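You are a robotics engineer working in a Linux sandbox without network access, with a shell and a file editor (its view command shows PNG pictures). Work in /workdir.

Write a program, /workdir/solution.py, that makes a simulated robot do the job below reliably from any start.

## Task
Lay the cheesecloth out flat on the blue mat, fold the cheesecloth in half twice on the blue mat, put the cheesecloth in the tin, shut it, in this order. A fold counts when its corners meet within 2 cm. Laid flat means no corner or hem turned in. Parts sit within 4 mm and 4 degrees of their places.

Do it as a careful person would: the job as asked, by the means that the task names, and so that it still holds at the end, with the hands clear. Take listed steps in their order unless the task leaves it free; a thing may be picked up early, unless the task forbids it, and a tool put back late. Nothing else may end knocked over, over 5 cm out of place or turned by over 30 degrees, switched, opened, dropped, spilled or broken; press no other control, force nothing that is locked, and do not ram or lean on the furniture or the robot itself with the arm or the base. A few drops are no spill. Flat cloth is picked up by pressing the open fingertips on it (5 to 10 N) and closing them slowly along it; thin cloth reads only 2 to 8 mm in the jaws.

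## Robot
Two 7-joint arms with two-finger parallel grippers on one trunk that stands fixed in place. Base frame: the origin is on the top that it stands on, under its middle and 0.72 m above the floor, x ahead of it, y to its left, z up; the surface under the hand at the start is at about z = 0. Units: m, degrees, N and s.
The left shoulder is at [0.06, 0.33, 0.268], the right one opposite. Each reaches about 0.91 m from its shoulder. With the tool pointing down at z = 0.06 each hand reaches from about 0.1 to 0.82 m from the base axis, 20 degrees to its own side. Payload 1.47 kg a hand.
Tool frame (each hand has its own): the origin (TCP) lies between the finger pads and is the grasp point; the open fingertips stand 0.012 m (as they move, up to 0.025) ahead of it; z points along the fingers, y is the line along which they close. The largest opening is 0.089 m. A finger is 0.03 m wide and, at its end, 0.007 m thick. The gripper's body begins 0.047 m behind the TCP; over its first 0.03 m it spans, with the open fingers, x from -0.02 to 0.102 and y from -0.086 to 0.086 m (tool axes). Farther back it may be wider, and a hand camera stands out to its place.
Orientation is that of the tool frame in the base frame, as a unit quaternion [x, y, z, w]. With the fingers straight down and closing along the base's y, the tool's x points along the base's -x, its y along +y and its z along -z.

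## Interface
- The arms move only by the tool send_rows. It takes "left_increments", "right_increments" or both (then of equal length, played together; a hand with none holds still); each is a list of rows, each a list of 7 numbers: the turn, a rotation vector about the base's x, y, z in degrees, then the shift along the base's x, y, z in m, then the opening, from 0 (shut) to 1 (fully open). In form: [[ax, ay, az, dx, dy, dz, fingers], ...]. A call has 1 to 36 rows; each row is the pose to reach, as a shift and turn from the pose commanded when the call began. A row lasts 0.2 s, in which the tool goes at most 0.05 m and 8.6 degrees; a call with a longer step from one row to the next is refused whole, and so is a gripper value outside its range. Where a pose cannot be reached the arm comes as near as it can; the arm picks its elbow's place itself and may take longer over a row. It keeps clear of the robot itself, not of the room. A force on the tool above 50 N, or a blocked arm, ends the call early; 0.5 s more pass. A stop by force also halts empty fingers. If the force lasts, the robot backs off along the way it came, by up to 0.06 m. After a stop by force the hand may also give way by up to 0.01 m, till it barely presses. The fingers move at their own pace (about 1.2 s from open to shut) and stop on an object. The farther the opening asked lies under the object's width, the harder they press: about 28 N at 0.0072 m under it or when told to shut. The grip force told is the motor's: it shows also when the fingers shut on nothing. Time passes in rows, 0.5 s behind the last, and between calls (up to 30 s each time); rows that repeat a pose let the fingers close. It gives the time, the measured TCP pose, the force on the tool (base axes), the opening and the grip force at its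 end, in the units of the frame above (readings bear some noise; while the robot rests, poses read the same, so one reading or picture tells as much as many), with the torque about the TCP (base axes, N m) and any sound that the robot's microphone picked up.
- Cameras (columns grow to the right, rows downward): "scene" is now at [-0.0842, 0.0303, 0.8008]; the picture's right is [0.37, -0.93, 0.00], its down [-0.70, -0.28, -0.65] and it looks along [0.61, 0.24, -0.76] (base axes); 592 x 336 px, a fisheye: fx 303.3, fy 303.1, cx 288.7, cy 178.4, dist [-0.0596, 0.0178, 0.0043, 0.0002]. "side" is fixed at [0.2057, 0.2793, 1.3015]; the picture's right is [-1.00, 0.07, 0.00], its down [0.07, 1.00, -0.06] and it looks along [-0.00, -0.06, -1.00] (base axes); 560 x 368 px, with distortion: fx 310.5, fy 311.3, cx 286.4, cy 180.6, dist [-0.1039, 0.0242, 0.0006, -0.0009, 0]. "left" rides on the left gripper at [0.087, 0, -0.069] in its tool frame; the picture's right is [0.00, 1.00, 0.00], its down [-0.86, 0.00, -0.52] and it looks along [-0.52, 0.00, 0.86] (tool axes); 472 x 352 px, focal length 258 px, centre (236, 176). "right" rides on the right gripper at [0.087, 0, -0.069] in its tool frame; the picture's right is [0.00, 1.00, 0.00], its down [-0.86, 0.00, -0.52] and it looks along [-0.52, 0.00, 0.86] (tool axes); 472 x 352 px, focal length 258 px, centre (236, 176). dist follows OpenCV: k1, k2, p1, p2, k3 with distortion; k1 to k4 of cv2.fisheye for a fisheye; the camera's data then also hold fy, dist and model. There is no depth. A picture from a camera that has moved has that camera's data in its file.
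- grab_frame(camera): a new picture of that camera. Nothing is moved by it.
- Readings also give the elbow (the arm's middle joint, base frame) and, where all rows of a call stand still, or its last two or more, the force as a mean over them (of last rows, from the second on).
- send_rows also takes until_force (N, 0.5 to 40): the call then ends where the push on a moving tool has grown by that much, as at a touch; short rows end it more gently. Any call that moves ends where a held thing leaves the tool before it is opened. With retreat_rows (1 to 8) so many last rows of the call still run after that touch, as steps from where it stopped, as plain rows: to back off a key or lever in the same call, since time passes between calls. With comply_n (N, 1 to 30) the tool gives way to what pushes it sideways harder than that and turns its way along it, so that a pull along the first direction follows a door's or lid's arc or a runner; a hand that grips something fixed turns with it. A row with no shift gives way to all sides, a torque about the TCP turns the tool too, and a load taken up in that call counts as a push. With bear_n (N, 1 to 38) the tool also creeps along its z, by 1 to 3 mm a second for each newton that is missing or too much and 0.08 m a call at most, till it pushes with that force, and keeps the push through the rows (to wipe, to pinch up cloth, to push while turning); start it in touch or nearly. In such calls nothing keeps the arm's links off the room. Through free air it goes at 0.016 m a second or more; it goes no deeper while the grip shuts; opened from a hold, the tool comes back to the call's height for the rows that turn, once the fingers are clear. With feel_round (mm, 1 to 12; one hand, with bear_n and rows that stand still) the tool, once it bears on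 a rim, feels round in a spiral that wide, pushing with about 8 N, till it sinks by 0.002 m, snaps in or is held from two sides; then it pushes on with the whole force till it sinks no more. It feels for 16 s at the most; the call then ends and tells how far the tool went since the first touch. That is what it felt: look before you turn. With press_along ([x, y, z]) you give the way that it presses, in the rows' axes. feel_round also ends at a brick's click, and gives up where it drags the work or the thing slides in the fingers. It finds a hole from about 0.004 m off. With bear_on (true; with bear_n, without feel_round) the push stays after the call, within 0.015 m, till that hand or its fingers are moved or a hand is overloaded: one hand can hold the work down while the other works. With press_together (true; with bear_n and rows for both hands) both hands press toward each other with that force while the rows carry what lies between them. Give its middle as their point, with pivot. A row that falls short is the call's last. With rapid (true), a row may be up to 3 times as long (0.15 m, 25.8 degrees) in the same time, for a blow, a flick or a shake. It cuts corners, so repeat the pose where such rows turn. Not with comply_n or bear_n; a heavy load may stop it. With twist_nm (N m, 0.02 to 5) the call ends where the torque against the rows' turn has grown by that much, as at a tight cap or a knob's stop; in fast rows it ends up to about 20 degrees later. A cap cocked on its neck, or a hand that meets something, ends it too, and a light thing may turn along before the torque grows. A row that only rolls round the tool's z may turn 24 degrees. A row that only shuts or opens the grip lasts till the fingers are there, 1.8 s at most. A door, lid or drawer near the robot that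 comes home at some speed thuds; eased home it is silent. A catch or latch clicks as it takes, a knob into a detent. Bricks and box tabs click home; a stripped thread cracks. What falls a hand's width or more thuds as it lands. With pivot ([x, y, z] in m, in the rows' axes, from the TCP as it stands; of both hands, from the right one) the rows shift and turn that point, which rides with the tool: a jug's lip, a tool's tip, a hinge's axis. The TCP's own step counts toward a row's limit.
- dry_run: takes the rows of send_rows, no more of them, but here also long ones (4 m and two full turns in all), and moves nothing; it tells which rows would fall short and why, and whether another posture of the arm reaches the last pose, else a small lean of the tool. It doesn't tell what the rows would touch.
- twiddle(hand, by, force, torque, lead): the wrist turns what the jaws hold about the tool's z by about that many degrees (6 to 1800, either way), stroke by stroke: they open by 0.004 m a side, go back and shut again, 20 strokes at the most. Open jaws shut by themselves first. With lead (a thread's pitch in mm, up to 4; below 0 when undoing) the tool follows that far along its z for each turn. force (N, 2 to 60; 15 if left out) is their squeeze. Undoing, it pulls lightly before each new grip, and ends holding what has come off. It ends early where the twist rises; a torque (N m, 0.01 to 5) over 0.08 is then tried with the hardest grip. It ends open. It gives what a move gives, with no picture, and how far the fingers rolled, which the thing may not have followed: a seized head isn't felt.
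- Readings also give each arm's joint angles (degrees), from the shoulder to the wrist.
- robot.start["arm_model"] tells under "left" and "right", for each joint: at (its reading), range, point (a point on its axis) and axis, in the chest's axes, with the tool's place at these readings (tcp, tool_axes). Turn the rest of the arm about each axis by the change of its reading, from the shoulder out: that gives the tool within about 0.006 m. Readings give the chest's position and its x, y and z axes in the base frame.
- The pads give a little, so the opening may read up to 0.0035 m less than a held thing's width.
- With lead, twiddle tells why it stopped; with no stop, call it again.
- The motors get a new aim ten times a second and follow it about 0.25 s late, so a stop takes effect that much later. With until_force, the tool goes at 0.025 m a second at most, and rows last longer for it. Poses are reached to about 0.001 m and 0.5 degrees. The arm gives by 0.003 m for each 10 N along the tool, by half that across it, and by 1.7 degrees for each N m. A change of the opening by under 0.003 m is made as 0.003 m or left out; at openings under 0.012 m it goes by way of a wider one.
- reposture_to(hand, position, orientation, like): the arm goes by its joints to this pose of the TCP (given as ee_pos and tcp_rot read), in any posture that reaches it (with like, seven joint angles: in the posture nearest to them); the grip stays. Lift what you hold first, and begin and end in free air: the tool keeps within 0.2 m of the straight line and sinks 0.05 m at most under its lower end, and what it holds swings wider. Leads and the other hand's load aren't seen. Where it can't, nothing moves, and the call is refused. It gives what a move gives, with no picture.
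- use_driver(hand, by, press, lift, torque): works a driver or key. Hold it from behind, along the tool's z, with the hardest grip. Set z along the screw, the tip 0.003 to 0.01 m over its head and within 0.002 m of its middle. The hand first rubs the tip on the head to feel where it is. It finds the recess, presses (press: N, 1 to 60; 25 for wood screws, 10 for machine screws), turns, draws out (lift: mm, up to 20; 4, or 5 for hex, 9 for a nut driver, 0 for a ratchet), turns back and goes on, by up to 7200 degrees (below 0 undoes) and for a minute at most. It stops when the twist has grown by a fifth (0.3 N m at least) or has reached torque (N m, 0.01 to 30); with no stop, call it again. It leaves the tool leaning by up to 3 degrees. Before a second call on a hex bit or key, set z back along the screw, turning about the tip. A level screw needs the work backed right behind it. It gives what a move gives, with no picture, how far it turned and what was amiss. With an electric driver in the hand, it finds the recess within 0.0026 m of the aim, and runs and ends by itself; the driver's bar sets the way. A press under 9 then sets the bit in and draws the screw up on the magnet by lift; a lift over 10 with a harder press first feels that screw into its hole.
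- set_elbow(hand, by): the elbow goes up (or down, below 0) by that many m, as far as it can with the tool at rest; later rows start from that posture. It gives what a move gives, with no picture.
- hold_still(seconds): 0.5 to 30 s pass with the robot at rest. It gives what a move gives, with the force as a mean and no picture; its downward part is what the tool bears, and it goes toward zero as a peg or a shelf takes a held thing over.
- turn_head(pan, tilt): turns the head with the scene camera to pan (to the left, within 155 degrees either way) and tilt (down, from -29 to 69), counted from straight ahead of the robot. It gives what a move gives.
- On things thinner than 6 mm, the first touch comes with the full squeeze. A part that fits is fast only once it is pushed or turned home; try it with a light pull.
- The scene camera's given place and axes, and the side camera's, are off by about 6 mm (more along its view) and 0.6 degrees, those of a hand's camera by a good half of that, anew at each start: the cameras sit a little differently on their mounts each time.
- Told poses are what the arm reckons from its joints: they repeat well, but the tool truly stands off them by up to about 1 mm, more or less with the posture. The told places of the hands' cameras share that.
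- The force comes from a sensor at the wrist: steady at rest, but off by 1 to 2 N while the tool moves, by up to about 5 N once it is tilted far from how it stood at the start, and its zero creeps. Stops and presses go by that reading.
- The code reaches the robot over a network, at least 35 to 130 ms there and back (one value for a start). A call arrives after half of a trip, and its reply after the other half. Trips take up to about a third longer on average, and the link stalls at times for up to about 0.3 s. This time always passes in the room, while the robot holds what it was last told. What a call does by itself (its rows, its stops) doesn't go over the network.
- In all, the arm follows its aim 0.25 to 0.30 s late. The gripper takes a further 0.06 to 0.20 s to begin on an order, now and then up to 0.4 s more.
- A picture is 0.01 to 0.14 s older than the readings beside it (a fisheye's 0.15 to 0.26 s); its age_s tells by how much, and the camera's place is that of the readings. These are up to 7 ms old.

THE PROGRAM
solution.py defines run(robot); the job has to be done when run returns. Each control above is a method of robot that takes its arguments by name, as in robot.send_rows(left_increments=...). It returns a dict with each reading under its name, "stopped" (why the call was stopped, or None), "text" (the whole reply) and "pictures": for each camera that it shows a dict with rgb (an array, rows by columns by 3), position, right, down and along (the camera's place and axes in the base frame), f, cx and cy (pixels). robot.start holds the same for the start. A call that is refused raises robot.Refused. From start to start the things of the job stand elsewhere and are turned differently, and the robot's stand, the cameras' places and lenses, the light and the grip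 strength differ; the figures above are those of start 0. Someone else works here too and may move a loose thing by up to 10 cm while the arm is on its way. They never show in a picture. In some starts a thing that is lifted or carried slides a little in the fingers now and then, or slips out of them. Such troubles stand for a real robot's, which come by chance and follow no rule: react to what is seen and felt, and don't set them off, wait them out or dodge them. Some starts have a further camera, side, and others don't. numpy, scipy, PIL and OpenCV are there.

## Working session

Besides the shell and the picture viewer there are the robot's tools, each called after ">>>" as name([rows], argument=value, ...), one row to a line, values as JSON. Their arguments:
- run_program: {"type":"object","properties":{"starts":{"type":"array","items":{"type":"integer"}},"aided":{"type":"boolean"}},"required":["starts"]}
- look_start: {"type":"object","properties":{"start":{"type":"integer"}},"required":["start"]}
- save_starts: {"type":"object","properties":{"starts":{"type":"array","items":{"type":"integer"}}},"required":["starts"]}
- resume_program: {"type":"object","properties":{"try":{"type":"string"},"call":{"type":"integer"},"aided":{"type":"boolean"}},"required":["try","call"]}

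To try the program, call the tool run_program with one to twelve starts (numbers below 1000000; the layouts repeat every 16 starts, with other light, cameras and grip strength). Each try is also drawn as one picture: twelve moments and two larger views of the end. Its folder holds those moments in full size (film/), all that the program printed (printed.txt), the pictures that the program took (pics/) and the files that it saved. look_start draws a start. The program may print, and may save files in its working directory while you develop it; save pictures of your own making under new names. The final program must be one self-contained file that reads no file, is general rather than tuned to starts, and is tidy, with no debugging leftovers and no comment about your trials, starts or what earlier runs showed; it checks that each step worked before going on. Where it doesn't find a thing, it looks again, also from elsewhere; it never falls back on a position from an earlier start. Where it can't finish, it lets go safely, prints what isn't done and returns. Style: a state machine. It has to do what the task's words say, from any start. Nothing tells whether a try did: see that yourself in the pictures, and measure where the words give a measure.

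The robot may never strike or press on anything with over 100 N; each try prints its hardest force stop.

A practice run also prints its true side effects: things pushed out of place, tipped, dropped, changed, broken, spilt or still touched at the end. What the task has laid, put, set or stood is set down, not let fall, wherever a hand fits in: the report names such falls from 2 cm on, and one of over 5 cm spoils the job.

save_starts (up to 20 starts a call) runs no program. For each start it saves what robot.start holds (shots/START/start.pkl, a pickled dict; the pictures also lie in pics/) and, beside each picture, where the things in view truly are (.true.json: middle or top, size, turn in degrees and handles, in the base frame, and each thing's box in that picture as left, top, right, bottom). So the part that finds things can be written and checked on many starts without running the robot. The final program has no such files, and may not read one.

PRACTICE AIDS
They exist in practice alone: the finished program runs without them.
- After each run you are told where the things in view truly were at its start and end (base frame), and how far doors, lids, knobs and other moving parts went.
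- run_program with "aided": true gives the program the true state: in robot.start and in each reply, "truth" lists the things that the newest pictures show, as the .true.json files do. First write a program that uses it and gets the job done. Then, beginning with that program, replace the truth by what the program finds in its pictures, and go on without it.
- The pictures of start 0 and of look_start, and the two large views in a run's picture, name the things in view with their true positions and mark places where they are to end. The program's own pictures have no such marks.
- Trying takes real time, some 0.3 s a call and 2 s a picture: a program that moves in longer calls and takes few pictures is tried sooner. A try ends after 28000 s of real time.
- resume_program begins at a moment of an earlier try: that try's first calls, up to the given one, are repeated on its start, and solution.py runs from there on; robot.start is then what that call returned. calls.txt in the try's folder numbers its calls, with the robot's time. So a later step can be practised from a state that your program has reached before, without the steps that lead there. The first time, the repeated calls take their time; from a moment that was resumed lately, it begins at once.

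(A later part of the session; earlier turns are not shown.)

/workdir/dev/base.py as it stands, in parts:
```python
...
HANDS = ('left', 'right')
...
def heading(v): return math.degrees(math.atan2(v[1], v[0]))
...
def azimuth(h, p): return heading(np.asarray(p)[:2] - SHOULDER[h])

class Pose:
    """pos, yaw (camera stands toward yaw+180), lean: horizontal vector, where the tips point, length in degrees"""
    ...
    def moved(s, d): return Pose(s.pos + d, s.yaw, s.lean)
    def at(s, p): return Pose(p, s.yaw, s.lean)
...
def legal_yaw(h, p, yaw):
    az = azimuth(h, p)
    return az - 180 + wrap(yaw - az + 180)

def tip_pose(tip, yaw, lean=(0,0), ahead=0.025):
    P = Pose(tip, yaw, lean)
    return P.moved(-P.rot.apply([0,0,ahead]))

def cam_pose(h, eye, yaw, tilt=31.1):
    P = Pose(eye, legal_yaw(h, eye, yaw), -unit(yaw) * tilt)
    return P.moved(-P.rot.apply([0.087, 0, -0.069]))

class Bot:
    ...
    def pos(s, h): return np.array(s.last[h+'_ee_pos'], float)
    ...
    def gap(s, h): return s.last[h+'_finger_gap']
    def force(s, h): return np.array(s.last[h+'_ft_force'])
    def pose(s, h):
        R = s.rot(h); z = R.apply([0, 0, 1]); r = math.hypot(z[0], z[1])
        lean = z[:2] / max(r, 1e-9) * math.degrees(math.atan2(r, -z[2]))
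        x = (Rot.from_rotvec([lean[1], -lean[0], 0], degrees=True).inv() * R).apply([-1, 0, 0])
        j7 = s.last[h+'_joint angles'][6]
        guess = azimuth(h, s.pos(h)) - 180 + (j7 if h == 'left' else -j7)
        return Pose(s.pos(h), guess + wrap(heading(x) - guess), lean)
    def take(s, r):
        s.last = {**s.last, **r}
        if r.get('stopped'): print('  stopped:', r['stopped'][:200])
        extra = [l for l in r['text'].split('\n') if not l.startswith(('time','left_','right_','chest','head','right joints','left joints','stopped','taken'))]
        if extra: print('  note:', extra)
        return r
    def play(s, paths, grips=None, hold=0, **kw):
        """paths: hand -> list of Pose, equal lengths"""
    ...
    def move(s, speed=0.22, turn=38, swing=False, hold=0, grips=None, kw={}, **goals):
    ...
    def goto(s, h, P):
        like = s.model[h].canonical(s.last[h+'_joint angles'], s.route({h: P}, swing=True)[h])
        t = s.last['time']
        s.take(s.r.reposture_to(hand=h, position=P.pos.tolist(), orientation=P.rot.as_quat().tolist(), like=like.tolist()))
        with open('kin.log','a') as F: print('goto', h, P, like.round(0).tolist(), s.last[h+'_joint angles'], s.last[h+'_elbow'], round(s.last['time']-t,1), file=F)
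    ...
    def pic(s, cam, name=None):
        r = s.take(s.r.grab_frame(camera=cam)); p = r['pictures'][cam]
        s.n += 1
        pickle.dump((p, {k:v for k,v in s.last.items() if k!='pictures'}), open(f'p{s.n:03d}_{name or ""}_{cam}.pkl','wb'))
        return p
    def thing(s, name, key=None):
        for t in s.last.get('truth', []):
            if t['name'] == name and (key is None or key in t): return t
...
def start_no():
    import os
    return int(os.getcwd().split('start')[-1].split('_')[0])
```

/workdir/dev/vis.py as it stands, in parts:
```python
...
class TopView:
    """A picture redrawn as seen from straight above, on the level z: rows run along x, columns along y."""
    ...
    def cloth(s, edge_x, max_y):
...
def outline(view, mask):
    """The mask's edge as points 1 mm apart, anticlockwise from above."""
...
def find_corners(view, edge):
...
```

View /workdir/pics/a.png

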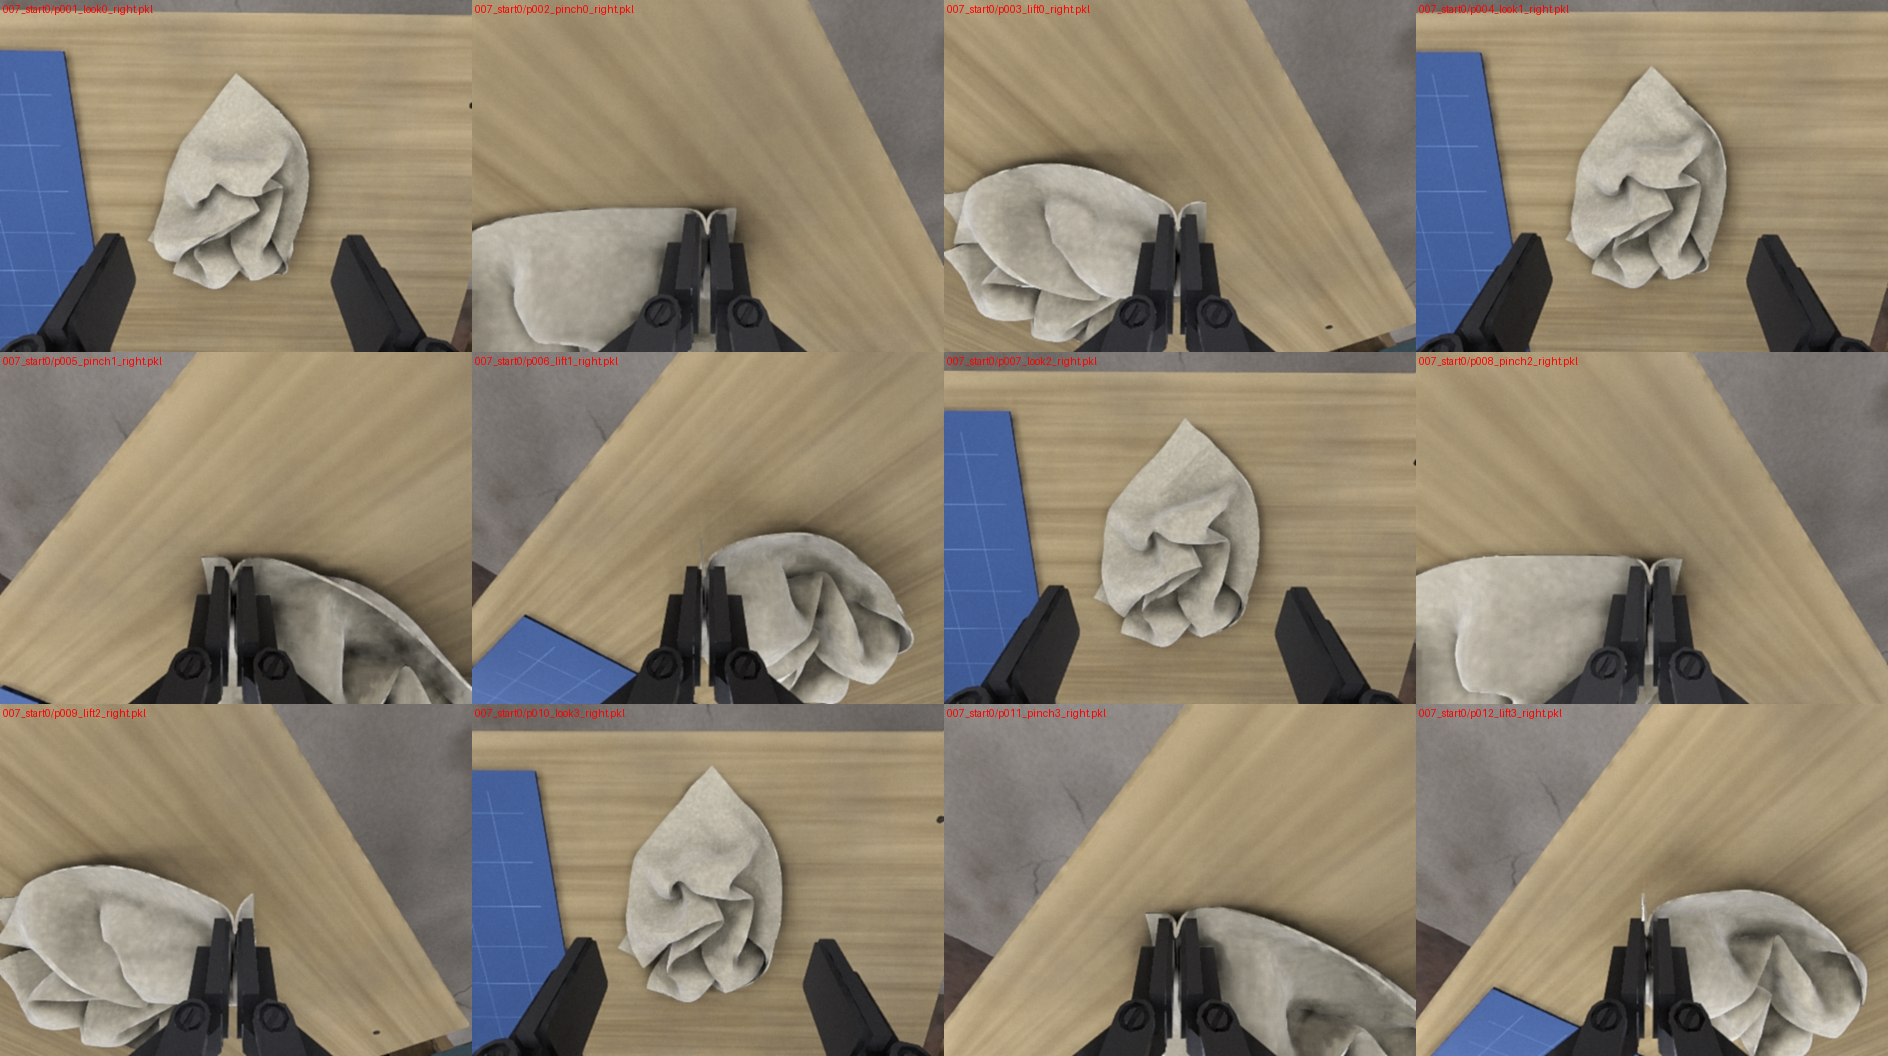

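View /workdir/pics/b.png

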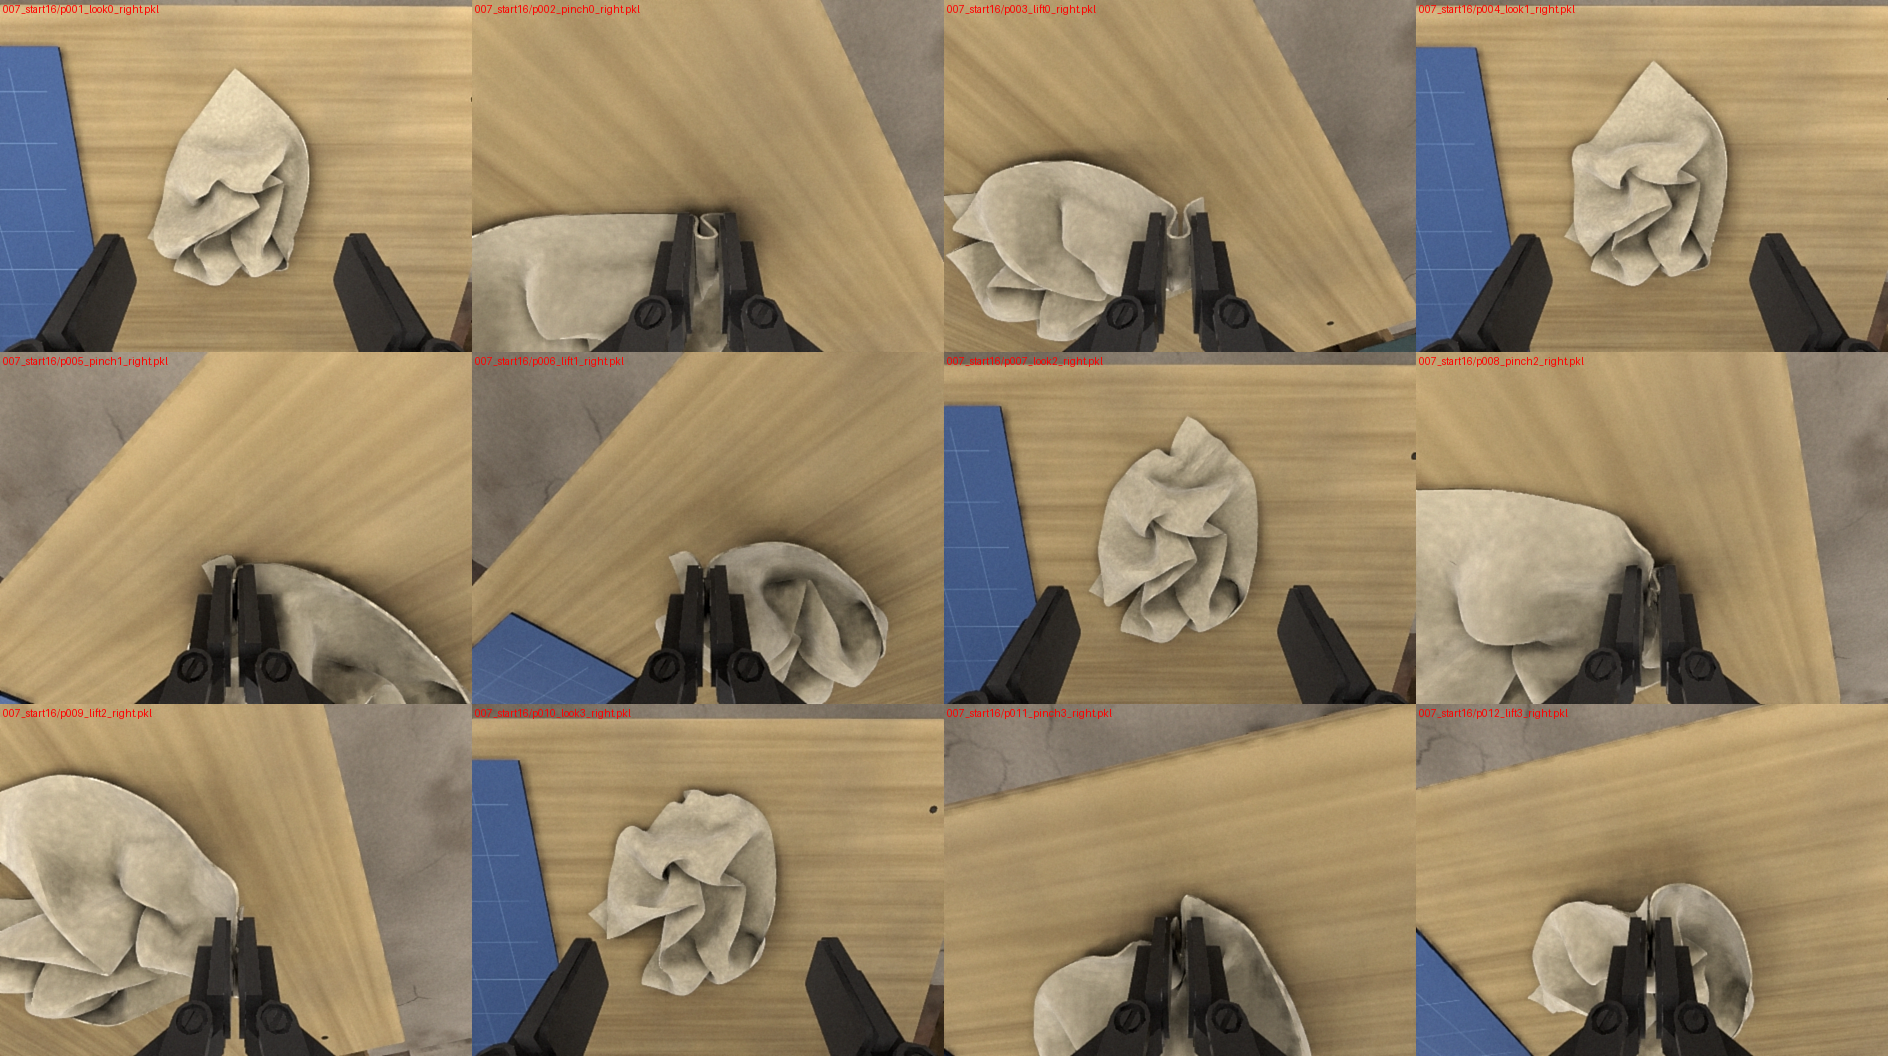

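```bash
cd /workdir; cat > dev/e7.py <<'EOF'
OP=0.45
def log(*a):
    with open('log.txt','a') as F: print(*a,file=F)

def pinch_at(b, specs, z=0.003):
    """specs: hand -> (xy, yaw)"""
    P={h:tip_pose([*xy,z+0.004],yaw) for h,(xy,yaw) in specs.items()}
    for h,p in P.items():
        if abs(p.yaw-b.pose(h).yaw)>60: b.goto(h,p.moved([0,0,0.09]))
    b.move(grips={h:OP for h in P},**{h:[p.moved([0,0,0.05])] for h,p in P.items()})
    b.move(speed=0.12,**P)
    t=b.last['time']
    g = [OP]*2 + [float(x) for x in np.linspace(OP, 0, 9)[1:]] + [0.0]
    b.take(b.r.send_rows(bear_n=7,**{h+'_increments':[[0]*6+[x] for x in g] for h in P}))
    for h in P: b.grip[h]=0
    g0={h:b.gap(h) for h in P}; dt=b.last['time']-t
    b.move(kw=dict(rapid=False),**{h:p.moved([0,0,0.03]) for h,p in P.items()})
    log('pinch',g0,{h:b.gap(h) for h in P},round(dt,1))
    return all(b.gap(h)>0.0006 for h in P)

def run(robot):
    t0=time.time()
    b = Bot(robot); n = start_no()
    mat=np.array(b.thing('blue mat')['top']); oc=np.array(b.cloth()['own_corners'])[:,:2]; far=mat[0]+0.19
    def look(h,name):
        p=b.pic(h,name); v=TopView(p,0.003); e=outline(v,v.cloth(mat[0]+0.215,mat[1]+0.225)); cs=find_corners(v,e)
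        own=np.array(b.cloth()['own_corners'])
        log(name,round(b.last['time']),own.tolist(),b.cloth()['lies_open'])
        for c in cs:
            d=np.linalg.norm(own[:,:2]-c.tip,axis=1); c.own=int(d.argmin()) if d.min()<0.015 else None
            if c.score>0.2 or c.own is not None: log('   ',c,c.own)
        return cs
    A=oc[3]
    b.goto('right', cam_pose('right',[A[0]-0.03,A[1],0.27],-180,15))
    c=min(look('right','heap'),key=lambda c:np.linalg.norm(c.tip-A))
    u,w=c.e2,c.e1
    ctr=c.tip+u*0.026+w*0.012; yaw=heading(-u)-90
    if not pinch_at(b,{'right':(ctr,yaw)}): return print('miss')
    xk=max(0.33,mat[0]+0.05); y0=0.17; y1=y0-0.45
    away=cam_pose('left',[xk+0.05,0.56,0.36],-90,15); over=cam_pose('left',[xk,0.10,0.34],-90,15)
    b.goto('left',away)
    phis=[0,45,90,135,-45]; phis=phis[n%5:]+phis[:n%5]
    got=None
    for i,phi in enumerate(phis*2):
        yaw=-180+phi; p=b.pose('right')
        b.move(grips={'left':1},left=[away],right=[Pose([xk+0.03,-0.05,0.27],(p.yaw+yaw)/2),Pose([xk,y0,0.42],yaw)],hold=2,speed=0.24)
        b.move(left=[away,away.at((away.pos+over.pos*2)/3),over],right=[Pose([xk,y0-0.1,0.32],yaw),Pose([xk,y0-0.38,0.06],yaw),Pose([xk,y1,0.04],yaw)],speed=0.2)
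        cs=look('left',f'kite{phi}')
        if i>=4:
            ok=[c for c in cs if c.own in (0,2) and c.score>0.3]
            if ok: got=ok[0]; break
    if got is None: return print('no second corner')
    c=got
    # left corner: e1 -> -y, e2 -> +x; jaws close along e2
    ctr=c.tip+c.e2*0.026+c.e1*0.012
    opts=[(legal_yaw('left',ctr,heading(c.e2)+d),d-360*(d>0)) for d in (-90,90)]
    yaw,fin=min(opts,key=lambda o:abs(o[0]-o[1])+ (1000 if abs(o[0]-azimuth('left',ctr)+180)>165 else 0))
    if not pinch_at(b,{'left':(ctr,yaw)}): return print('miss')
    yl,yr=fin,-180
    yc=mat[1]-0.2+0.16
    def both(x,z,w,lean=0): return dict(left=tip_pose([x,yc+w+0.017,z],yl,(-lean,0)), right=tip_pose([x,yc-w+0.017,z],yr,(-lean,0)))
    def through(*ps,**k): b.move(**{h:[p[h] for p in ps] for h in HANDS},**k)
    mid=(b.pos('left')+b.pos('right'))/2
    b.move(**{h:b.pose(h).at(mid+(b.pos(h)-mid)*0.95+[0,0,0.08]) for h in HANDS})
    b.take(robot.turn_head(pan=15,tilt=55))
    through(both(far-0.05,0.33,0.105,-10))
    b.move(speed=0.025,kw=dict(until_force=3),left=b.pose('left').moved([0,0.03,0]),right=b.pose('right').moved([0,-0.03,0]))
    log('stretch',b.pos('left'),b.pos('right'),b.force('left'),b.force('right'),b.gap('left'),b.gap('right'))
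    b.pic('scene','hang'); log(b.cloth())
    w=(b.pos('left')[1]-b.pos('right')[1])/2-0.004
    through(both(far+0.05,0.31,w,-20),both(far+0.05,0.25,w,-20),hold=2)
    xe=max(far-0.29+0.035,0.17)
    through(both(far-0.08,0.13,w,5),both(xe+0.07,0.04,w,15),both(xe,0.016,w,25),speed=0.12)
    b.play({h:[b.pose(h)] for h in HANDS},{h:OP for h in HANDS},hold=2)
    b.move(**{h:b.pose(h).moved([0.02,0,0.08]) for h in HANDS})
    b.move(swing=True,left=Pose([0.4,0.5,0.2],yl),right=cam_pose('right',[far-0.15,yc,0.40],-180,15),grips={'left':1,'right':1})
    look('right','laid')
    print(b.cloth()['lies_open'],time.time()-t0)
EOF
cat dev/base.py dev/kin.py dev/vis.py dev/e7.py > solution.py
```

```text
(no output)
```

>>> run_program(starts=[0,1,2,3,4,6], aided=true)

```text
start 0: the program crashed; ended at 60 s after 18 calls; force stops 0; side effects: strain cloth is still touched; picture: runs/008_start0/film.png
truly, at the start (base frame, m): cheesecloth middle [0.357, -0.159, 0.017], its own corners [[0.275, -0.187, 0.003], [0.284, -0.099, 0.001], [0.316, -0.063, 0.001], [0.497, -0.163, 0.002]], 32% lying open; blue mat top [0.325, 0.2, 0.003], turned 90.0 degrees; tin top [0.402, 0.54, 0.004], turned 90.0 degrees; tin lid middle [0.073, 0.624, 0.02], turned 43.0 degrees
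truly, at the end (base frame, m): cheesecloth middle [0.358, 0.177, 0.221], its own corners [[0.403, 0.181, 0.148], [0.314, 0.128, 0.039], [0.416, 0.191, 0.152], [0.389, 0.162, 0.38]], 17% lying open; blue mat top [0.325, 0.2, 0.003], turned 90.0 degrees; tin top [0.402, 0.54, 0.004], turned 90.0 degrees; tin lid middle [0.073, 0.624, 0.02], turned 43.0 degrees; tin middle [0.402, 0.54, 0.025], turned 90.0 degrees
  note: ['right hand out of reach, approached as far as the arm can: row 16 (row 16: the arm is stretched; short by 0.003 m and 0.0 degrees)']
Traceback (most recent call last):
  File "solution.py", line 361, in run
    b.move(left=[away,away.at((away.pos+over.pos*2)/3),over],right=[Pose([xk,y0-0.1,0.32],yaw),Pose([xk,y0-0.38,0.06],yaw),Pose([xk,y1,0.04],yaw)],speed=0.2)
    ~~~~~~^^^^^^^^^^^^^^^^^^^^^^^^^^^^^^^^^^^^^^^^^^^^^^^^^^^^^^^^^^^^^^^^^^^^^^^^^^^^^^^^^^^^^^^^^^^^^^^^^^^^^^^^^^^^^^^^^^^^^^^^^^^^^^^^^^^^^^^^^^^^^^^^^^^
  File "solution.py", line 112, in move
    if ex < s.matx-0.39: raise RuntimeError(f'elbow {h} {ex} {paths[h][-1]}')
                         ^^^^^^^^^^^^^^^^^^^^^^^^^^^^^^^^^^^^^^^^^^^^^^^^^^^^
RuntimeError: elbow right -0.21495108955943604 Pose([0.375, -0.28, 0.04],-45.0,[0.0, 0.0])

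start 1: the program ran to its end; ended at 131 s after 49 calls; force stops 0; side effects: none; picture: runs/008_start1/film.png
truly, at the start (base frame, m): cheesecloth middle [0.208, -0.137, 0.018], its own corners [[0.127, -0.19, 0.001], [0.116, -0.099, 0.001], [0.158, -0.024, 0.002], [0.363, -0.167, 0.001]], 37% lying open; blue mat top [0.225, 0.25, 0.003], turned 90.0 degrees; tin top [0.302, 0.59, 0.004], turned 90.0 degrees; tin lid middle [0.007, 0.719, 0.02], turned -37.0 degrees; tin middle [0.302, 0.59, 0.025], turned 90.0 degrees
truly, at the end (base frame, m): cheesecloth middle [0.231, 0.226, 0.011], its own corners [[0.152, 0.352, 0.004], [0.34, 0.355, 0.011], [0.319, 0.147, 0.004], [0.206, 0.129, 0.004]], 53% lying open; blue mat top [0.225, 0.25, 0.003], turned 90.0 degrees; tin top [0.302, 0.59, 0.004], turned 90.0 degrees; tin lid middle [0.007, 0.719, 0.02], turned -37.0 degrees; tin middle [0.302, 0.59, 0.025], turned 90.0 degrees
  stopped: stopped in row 3 (left hand): the force on the tool changed by as much as was asked; the commanded pose now lies on the row's line, as far along as the tool got
0.53 475.6083302497864

start 2: the program ran to its end; ended at 121 s after 40 calls; force stops 0; side effects: strain cloth is still touched; picture: runs/008_start2/film.png
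truly, at the start (base frame, m): cheesecloth middle [0.231, -0.187, 0.016], its own corners [[0.134, -0.193, 0.004], [0.153, -0.105, 0.001], [0.207, -0.071, 0.001], [0.358, -0.258, 0.002]], 36% lying open; blue mat top [0.275, 0.25, 0.003], turned 90.0 degrees; tin top [0.352, 0.59, 0.004], turned 90.0 degrees; tin lid middle [0.025, 0.634, 0.02], turned 78.0 degrees; tin middle [0.352, 0.59, 0.025], turned 90.0 degrees
truly, at the end (base frame, m): cheesecloth middle [0.338, -0.112, 0.012], its own corners [[0.344, -0.113, 0.001], [0.318, 0.068, 0.014], [0.37, -0.097, 0.001], [0.323, -0.287, 0.002]], 45% lying open; blue mat top [0.275, 0.25, 0.003], turned 90.0 degrees; tin top [0.352, 0.59, 0.004], turned 90.0 degrees; tin lid middle [0.025, 0.634, 0.02], turned 78.0 degrees
  stopped: stopped (right hand): the arm was blocked; the commanded pose is now the measured one
  note: ['the right upper arm leant on something, up to 44 N', 'hardest press of base, trunk or arm so far: 43 N', 'stops so far: 1']
  note: ['hardest press of base, trunk or arm so far: 43 N', 'stops so far: 1']
  note: ['hardest press of base, trunk or arm so far: 43 N', 'stops so far: 1']
  note: ['hardest press of base, trunk or arm so far: 43 N', 'stops so far: 1']
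  note: ['hardest press of base, trunk or arm so far: 43 N', 'stops so far: 1']
  note: ['hardest press of base, trunk or arm so far: 43 N', 'stops so far: 1']
  note: ['hardest press of base, trunk or arm so far: 43 N', 'stops so far: 1']
  note: ['hardest press of base, trunk or arm so far: 43 N', 'stops so far: 1']
  note: ['hardest press of base, trunk or arm so far: 43 N', 'stops so far: 1']
  note: ['hardest press of base, trunk or arm so far: 43 N', 'stops so far: 1']
  note: ['hardest press of base, trunk or arm so far: 43 N', 'stops so far: 1']
  note: ['hardest press of base, trunk or arm so far: 43 N', 'stops so far: 1']
  note: ['hardest press of base, trunk or arm so far: 43 N', 'stops so far: 1']
  note: ['hardest press of base, trunk or arm so far: 43 N', 'stops so far: 1']
  note: ['hardest press of base, trunk or arm so far: 43 N', 'stops so far: 1']
  note: ['hardest press of base, trunk or arm so far: 43 N', 'stops so far: 1']
  note: ['hardest press of base, trunk or arm so far: 43 N', 'stops so far: 1']
  note: ['hardest press of base, trunk or arm so far: 43 N', 'stops so far: 1']
  note: ['hardest press of base, trunk or arm so far: 43 N', 'stops so far: 1']
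  note: ['hardest press of base, trunk or arm so far: 43 N', 'stops so far: 1']
  note: ['hardest press of base, trunk or arm so far: 43 N', 'stops so far: 1']
  note: ['hardest press of base, trunk or arm so far: 43 N', 'stops so far: 1']
  note: ['hardest press of base, trunk or arm so far: 43 N', 'stops so far: 1']
  note: ['hardest press of base, trunk or arm so far: 43 N', 'stops so far: 1']
  note: ['hardest press of base, trunk or arm so far: 43 N', 'stops so far: 1']
  note: ['hardest press of base, trunk or arm so far: 43 N', 'stops so far: 1']
  note: ['hardest press of base, trunk or arm so far: 43 N', 'stops so far: 1']
  note: ['hardest press of base, trunk or arm so far: 43 N', 'stops so far: 1']
  note: ['hardest press of base, trunk or arm so far: 43 N', 'stops so far: 1']
no second corner

start 3: the program ran to its end; ended at 107 s after 43 calls; force stops 0; side effects: none; picture: runs/008_start3/film.png
truly, at the start (base frame, m): cheesecloth middle [0.307, -0.122, 0.019], its own corners [[0.234, -0.184, 0.001], [0.236, -0.085, 0.001], [0.239, -0.028, 0.008], [0.46, -0.141, 0.002]], 37% lying open; blue mat top [0.275, 0.25, 0.003], turned 90.0 degrees; tin top [0.352, 0.59, 0.004], turned 90.0 degrees; tin lid middle [0.002, 0.628, 0.02], turned 73.0 degrees; tin middle [0.352, 0.59, 0.025], turned 90.0 degrees
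truly, at the end (base frame, m): cheesecloth middle [0.242, 0.266, 0.015], its own corners [[0.207, 0.351, 0.018], [0.332, 0.305, 0.004], [0.201, 0.344, 0.01], [0.228, 0.115, 0.004]], 29% lying open; blue mat top [0.275, 0.25, 0.003], turned 90.0 degrees; tin top [0.352, 0.59, 0.004], turned 90.0 degrees; tin lid middle [0.002, 0.628, 0.02], turned 73.0 degrees; tin middle [0.352, 0.59, 0.025], turned 90.0 degrees
  stopped: stopped in row 3 (left hand): the force on the tool changed by as much as was asked; the commanded pose now lies on the row's line, as far along as the tool got
0.29 414.19038939476013

start 4: the program crashed; ended at 32 s after 12 calls; force stops 0; side effects: strain cloth is still touched; picture: runs/008_start4/film.png
truly, at the start (base frame, m): cheesecloth middle [0.307, -0.13, 0.018], its own corners [[0.217, -0.14, 0.001], [0.213, -0.053, 0.001], [0.297, -0.02, 0.001], [0.443, -0.204, 0.001]], 36% lying open; blue mat top [0.325, 0.25, 0.003], turned 90.0 degrees; tin top [0.402, 0.59, 0.004], turned 90.0 degrees; tin lid middle [-0.012, 0.582, 0.02], turned 94.0 degrees; tin middle [0.402, 0.59, 0.025], turned 90.0 degrees
truly, at the end (base frame, m): cheesecloth middle [0.392, 0.17, 0.221], its own corners [[0.364, 0.122, 0.146], [0.349, 0.215, 0.039], [0.401, 0.118, 0.154], [0.36, 0.16, 0.38]], 15% lying open; blue mat top [0.325, 0.25, 0.003], turned 90.0 degrees; tin top [0.402, 0.59, 0.004], turned 90.0 degrees; tin lid middle [-0.012, 0.582, 0.02], turned 94.0 degrees; tin middle [0.402, 0.59, 0.025], turned 90.0 degrees
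  note: ['right hand out of reach, approached as far as the arm can: row 16 (row 16: the arm is stretched; short by 0.004 m and 0.0 degrees)']
Traceback (most recent call last):
  File "solution.py", line 361, in run
    b.move(left=[away,away.at((away.pos+over.pos*2)/3),over],right=[Pose([xk,y0-0.1,0.32],yaw),Pose([xk,y0-0.38,0.06],yaw),Pose([xk,y1,0.04],yaw)],speed=0.2)
    ~~~~~~^^^^^^^^^^^^^^^^^^^^^^^^^^^^^^^^^^^^^^^^^^^^^^^^^^^^^^^^^^^^^^^^^^^^^^^^^^^^^^^^^^^^^^^^^^^^^^^^^^^^^^^^^^^^^^^^^^^^^^^^^^^^^^^^^^^^^^^^^^^^^^^^^^^
  File "solution.py", line 112, in move
    if ex < s.matx-0.39: raise RuntimeError(f'elbow {h} {ex} {paths[h][-1]}')
                         ^^^^^^^^^^^^^^^^^^^^^^^^^^^^^^^^^^^^^^^^^^^^^^^^^^^^
RuntimeError: elbow right -0.1803449811064754 Pose([0.375, -0.28, 0.04],-180.0,[0.0, 0.0])

start 6: the program ran to its end; ended at 51 s after 38 calls; force stops 0; side effects: strain cloth is still touched; picture: runs/008_start6/film.png
truly, at the start (base frame, m): cheesecloth middle [0.391, -0.155, 0.019], its own corners [[0.297, -0.158, 0.002], [0.332, -0.068, 0.001], [0.385, -0.034, 0.001], [0.516, -0.242, 0.001]], 36% lying open; blue mat top [0.325, 0.2, 0.003], turned 90.0 degrees; tin top [0.402, 0.54, 0.004], turned 90.0 degrees; tin lid middle [0.097, 0.535, 0.02], turned 104.0 degrees
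truly, at the end (base frame, m): cheesecloth middle [0.385, 0.168, 0.196], its own corners [[0.383, 0.122, 0.12], [0.378, 0.226, 0.014], [0.347, 0.118, 0.126], [0.391, 0.133, 0.355]], 17% lying open; blue mat top [0.325, 0.2, 0.003], turned 90.0 degrees; tin top [0.402, 0.54, 0.004], turned 90.0 degrees; tin lid middle [0.097, 0.535, 0.02], turned 104.0 degrees; tin middle [0.402, 0.54, 0.025], turned 90.0 degrees
,-90.0,[0.0, 0.0]) Pose([0.381, 0.1456, 0.3972],-96.4,[-1.2, -1.4]) [55.3, 57.4, -6.3, -3.6, 6.8, 128.0, -27.7]
  note: ['right hand out of reach, approached as far as the arm can: row 1 (row 1: joint 4 at its end (1 is at the shoulder); short by 0.046 m and 5.0 degrees)']
  MISSED right Pose([0.375, 0.17, 0.42],-45.0,[0.0, 0.0]) Pose([0.3817, 0.1449, 0.3966],-96.3,[-1.1, -1.9]) [55.4, 57.2, -6.6, -3.2, 6.6, 128.0, -28.0]
  note: ['right hand out of reach, approached as far as the arm can: row 1 (row 1: joint 4 at its end (1 is at the shoulder); short by 0.014 m and 6.0 degrees)']
  MISSED left Pose([0.375, 0.0338, 0.2508],-90.0,[-0.0, 15.0]) Pose([0.4251, 0.4939, 0.2711],-89.6,[-0.1, 15.0]) [52.7, -36.9, -54.7, 127.4, -45.0, 81.3, 104.3]
  MISSED right Pose([0.375, -0.28, 0.04],-45.0,[0.0, 0.0]) Pose([0.3818, 0.1448, 0.3962],-95.4,[-1.0, -2.0]) [55.4, 57.3, -6.6, -3.3, 6.5, 128.1, -29.0]
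  note: ['right hand out of reach, approached as far as the arm can: row 1 (row 1: joint 4 at its end (1 is at the shoulder); short by 0.025 m and 7.0 degrees)']
  MISSED right Pose([0.375, 0.17, 0.42],-225.0,[0.0, 0.0]) Pose([0.3827, 0.1427, 0.3955],-95.8,[-1.6, -2.0]) [55.1, 57.3, -6.4, -3.2, 6.7, 128.4, -28.6]
  note: ['right hand out of reach, approached as far as the arm can: row 1 (row 1: joint 4 at its end (1 is at the shoulder); short by 0.005 m and 4.0 degrees)']
  MISSED left Pose([0.375, 0.0338, 0.2508],-90.0,[-0.0, 15.0]) Pose([0.4251, 0.4939, 0.271],-89.6,[-0.1, 15.0]) [52.7, -36.9, -54.7, 127.4, -45.0, 81.3, 104.3]
  MISSED right Pose([0.375, -0.28, 0.04],-225.0,[0.0, 0.0]) Pose([0.384, 0.1423, 0.3935],-99.7,[-1.7, -2.1]) [54.9, 57.5, -6.3, -3.3, 6.8, 128.4, -24.9]
  note: ['right hand out of reach, approached as far as the arm can: row 1 (row 1: joint 4 at its end (1 is at the shoulder); short by 0.037 m and 6.0 degrees)']
  MISSED right Pose([0.375, 0.17, 0.42],-180.0,[0.0, 0.0]) Pose([0.3841, 0.1416, 0.3939],-100.1,[-1.6, -2.5]) [55.1, 57.2, -6.6, -2.6, 6.6, 128.4, -24.6]
  note: ['right hand out of reach, approached as far as the arm can: row 1 (row 1: joint 4 at its end (1 is at the shoulder); short by 0.009 m and 6.0 degrees)']
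  MISSED left Pose([0.375, 0.0338, 0.2508],-90.0,[-0.0, 15.0]) Pose([0.425, 0.4938, 0.271],-90.2,[0.0, 15.0]) [52.6, -37.1, -54.6, 127.5, -45.1, 81.3, 103.8]
  MISSED right Pose([0.375, -0.28, 0.04],-180.0,[0.0, 0.0]) Pose([0.3846, 0.1403, 0.3927],-101.5,[-1.5, -2.5]) [54.9, 57.7, -6.5, -3.5, 6.6, 128.7, -23.2]
no second corner
```

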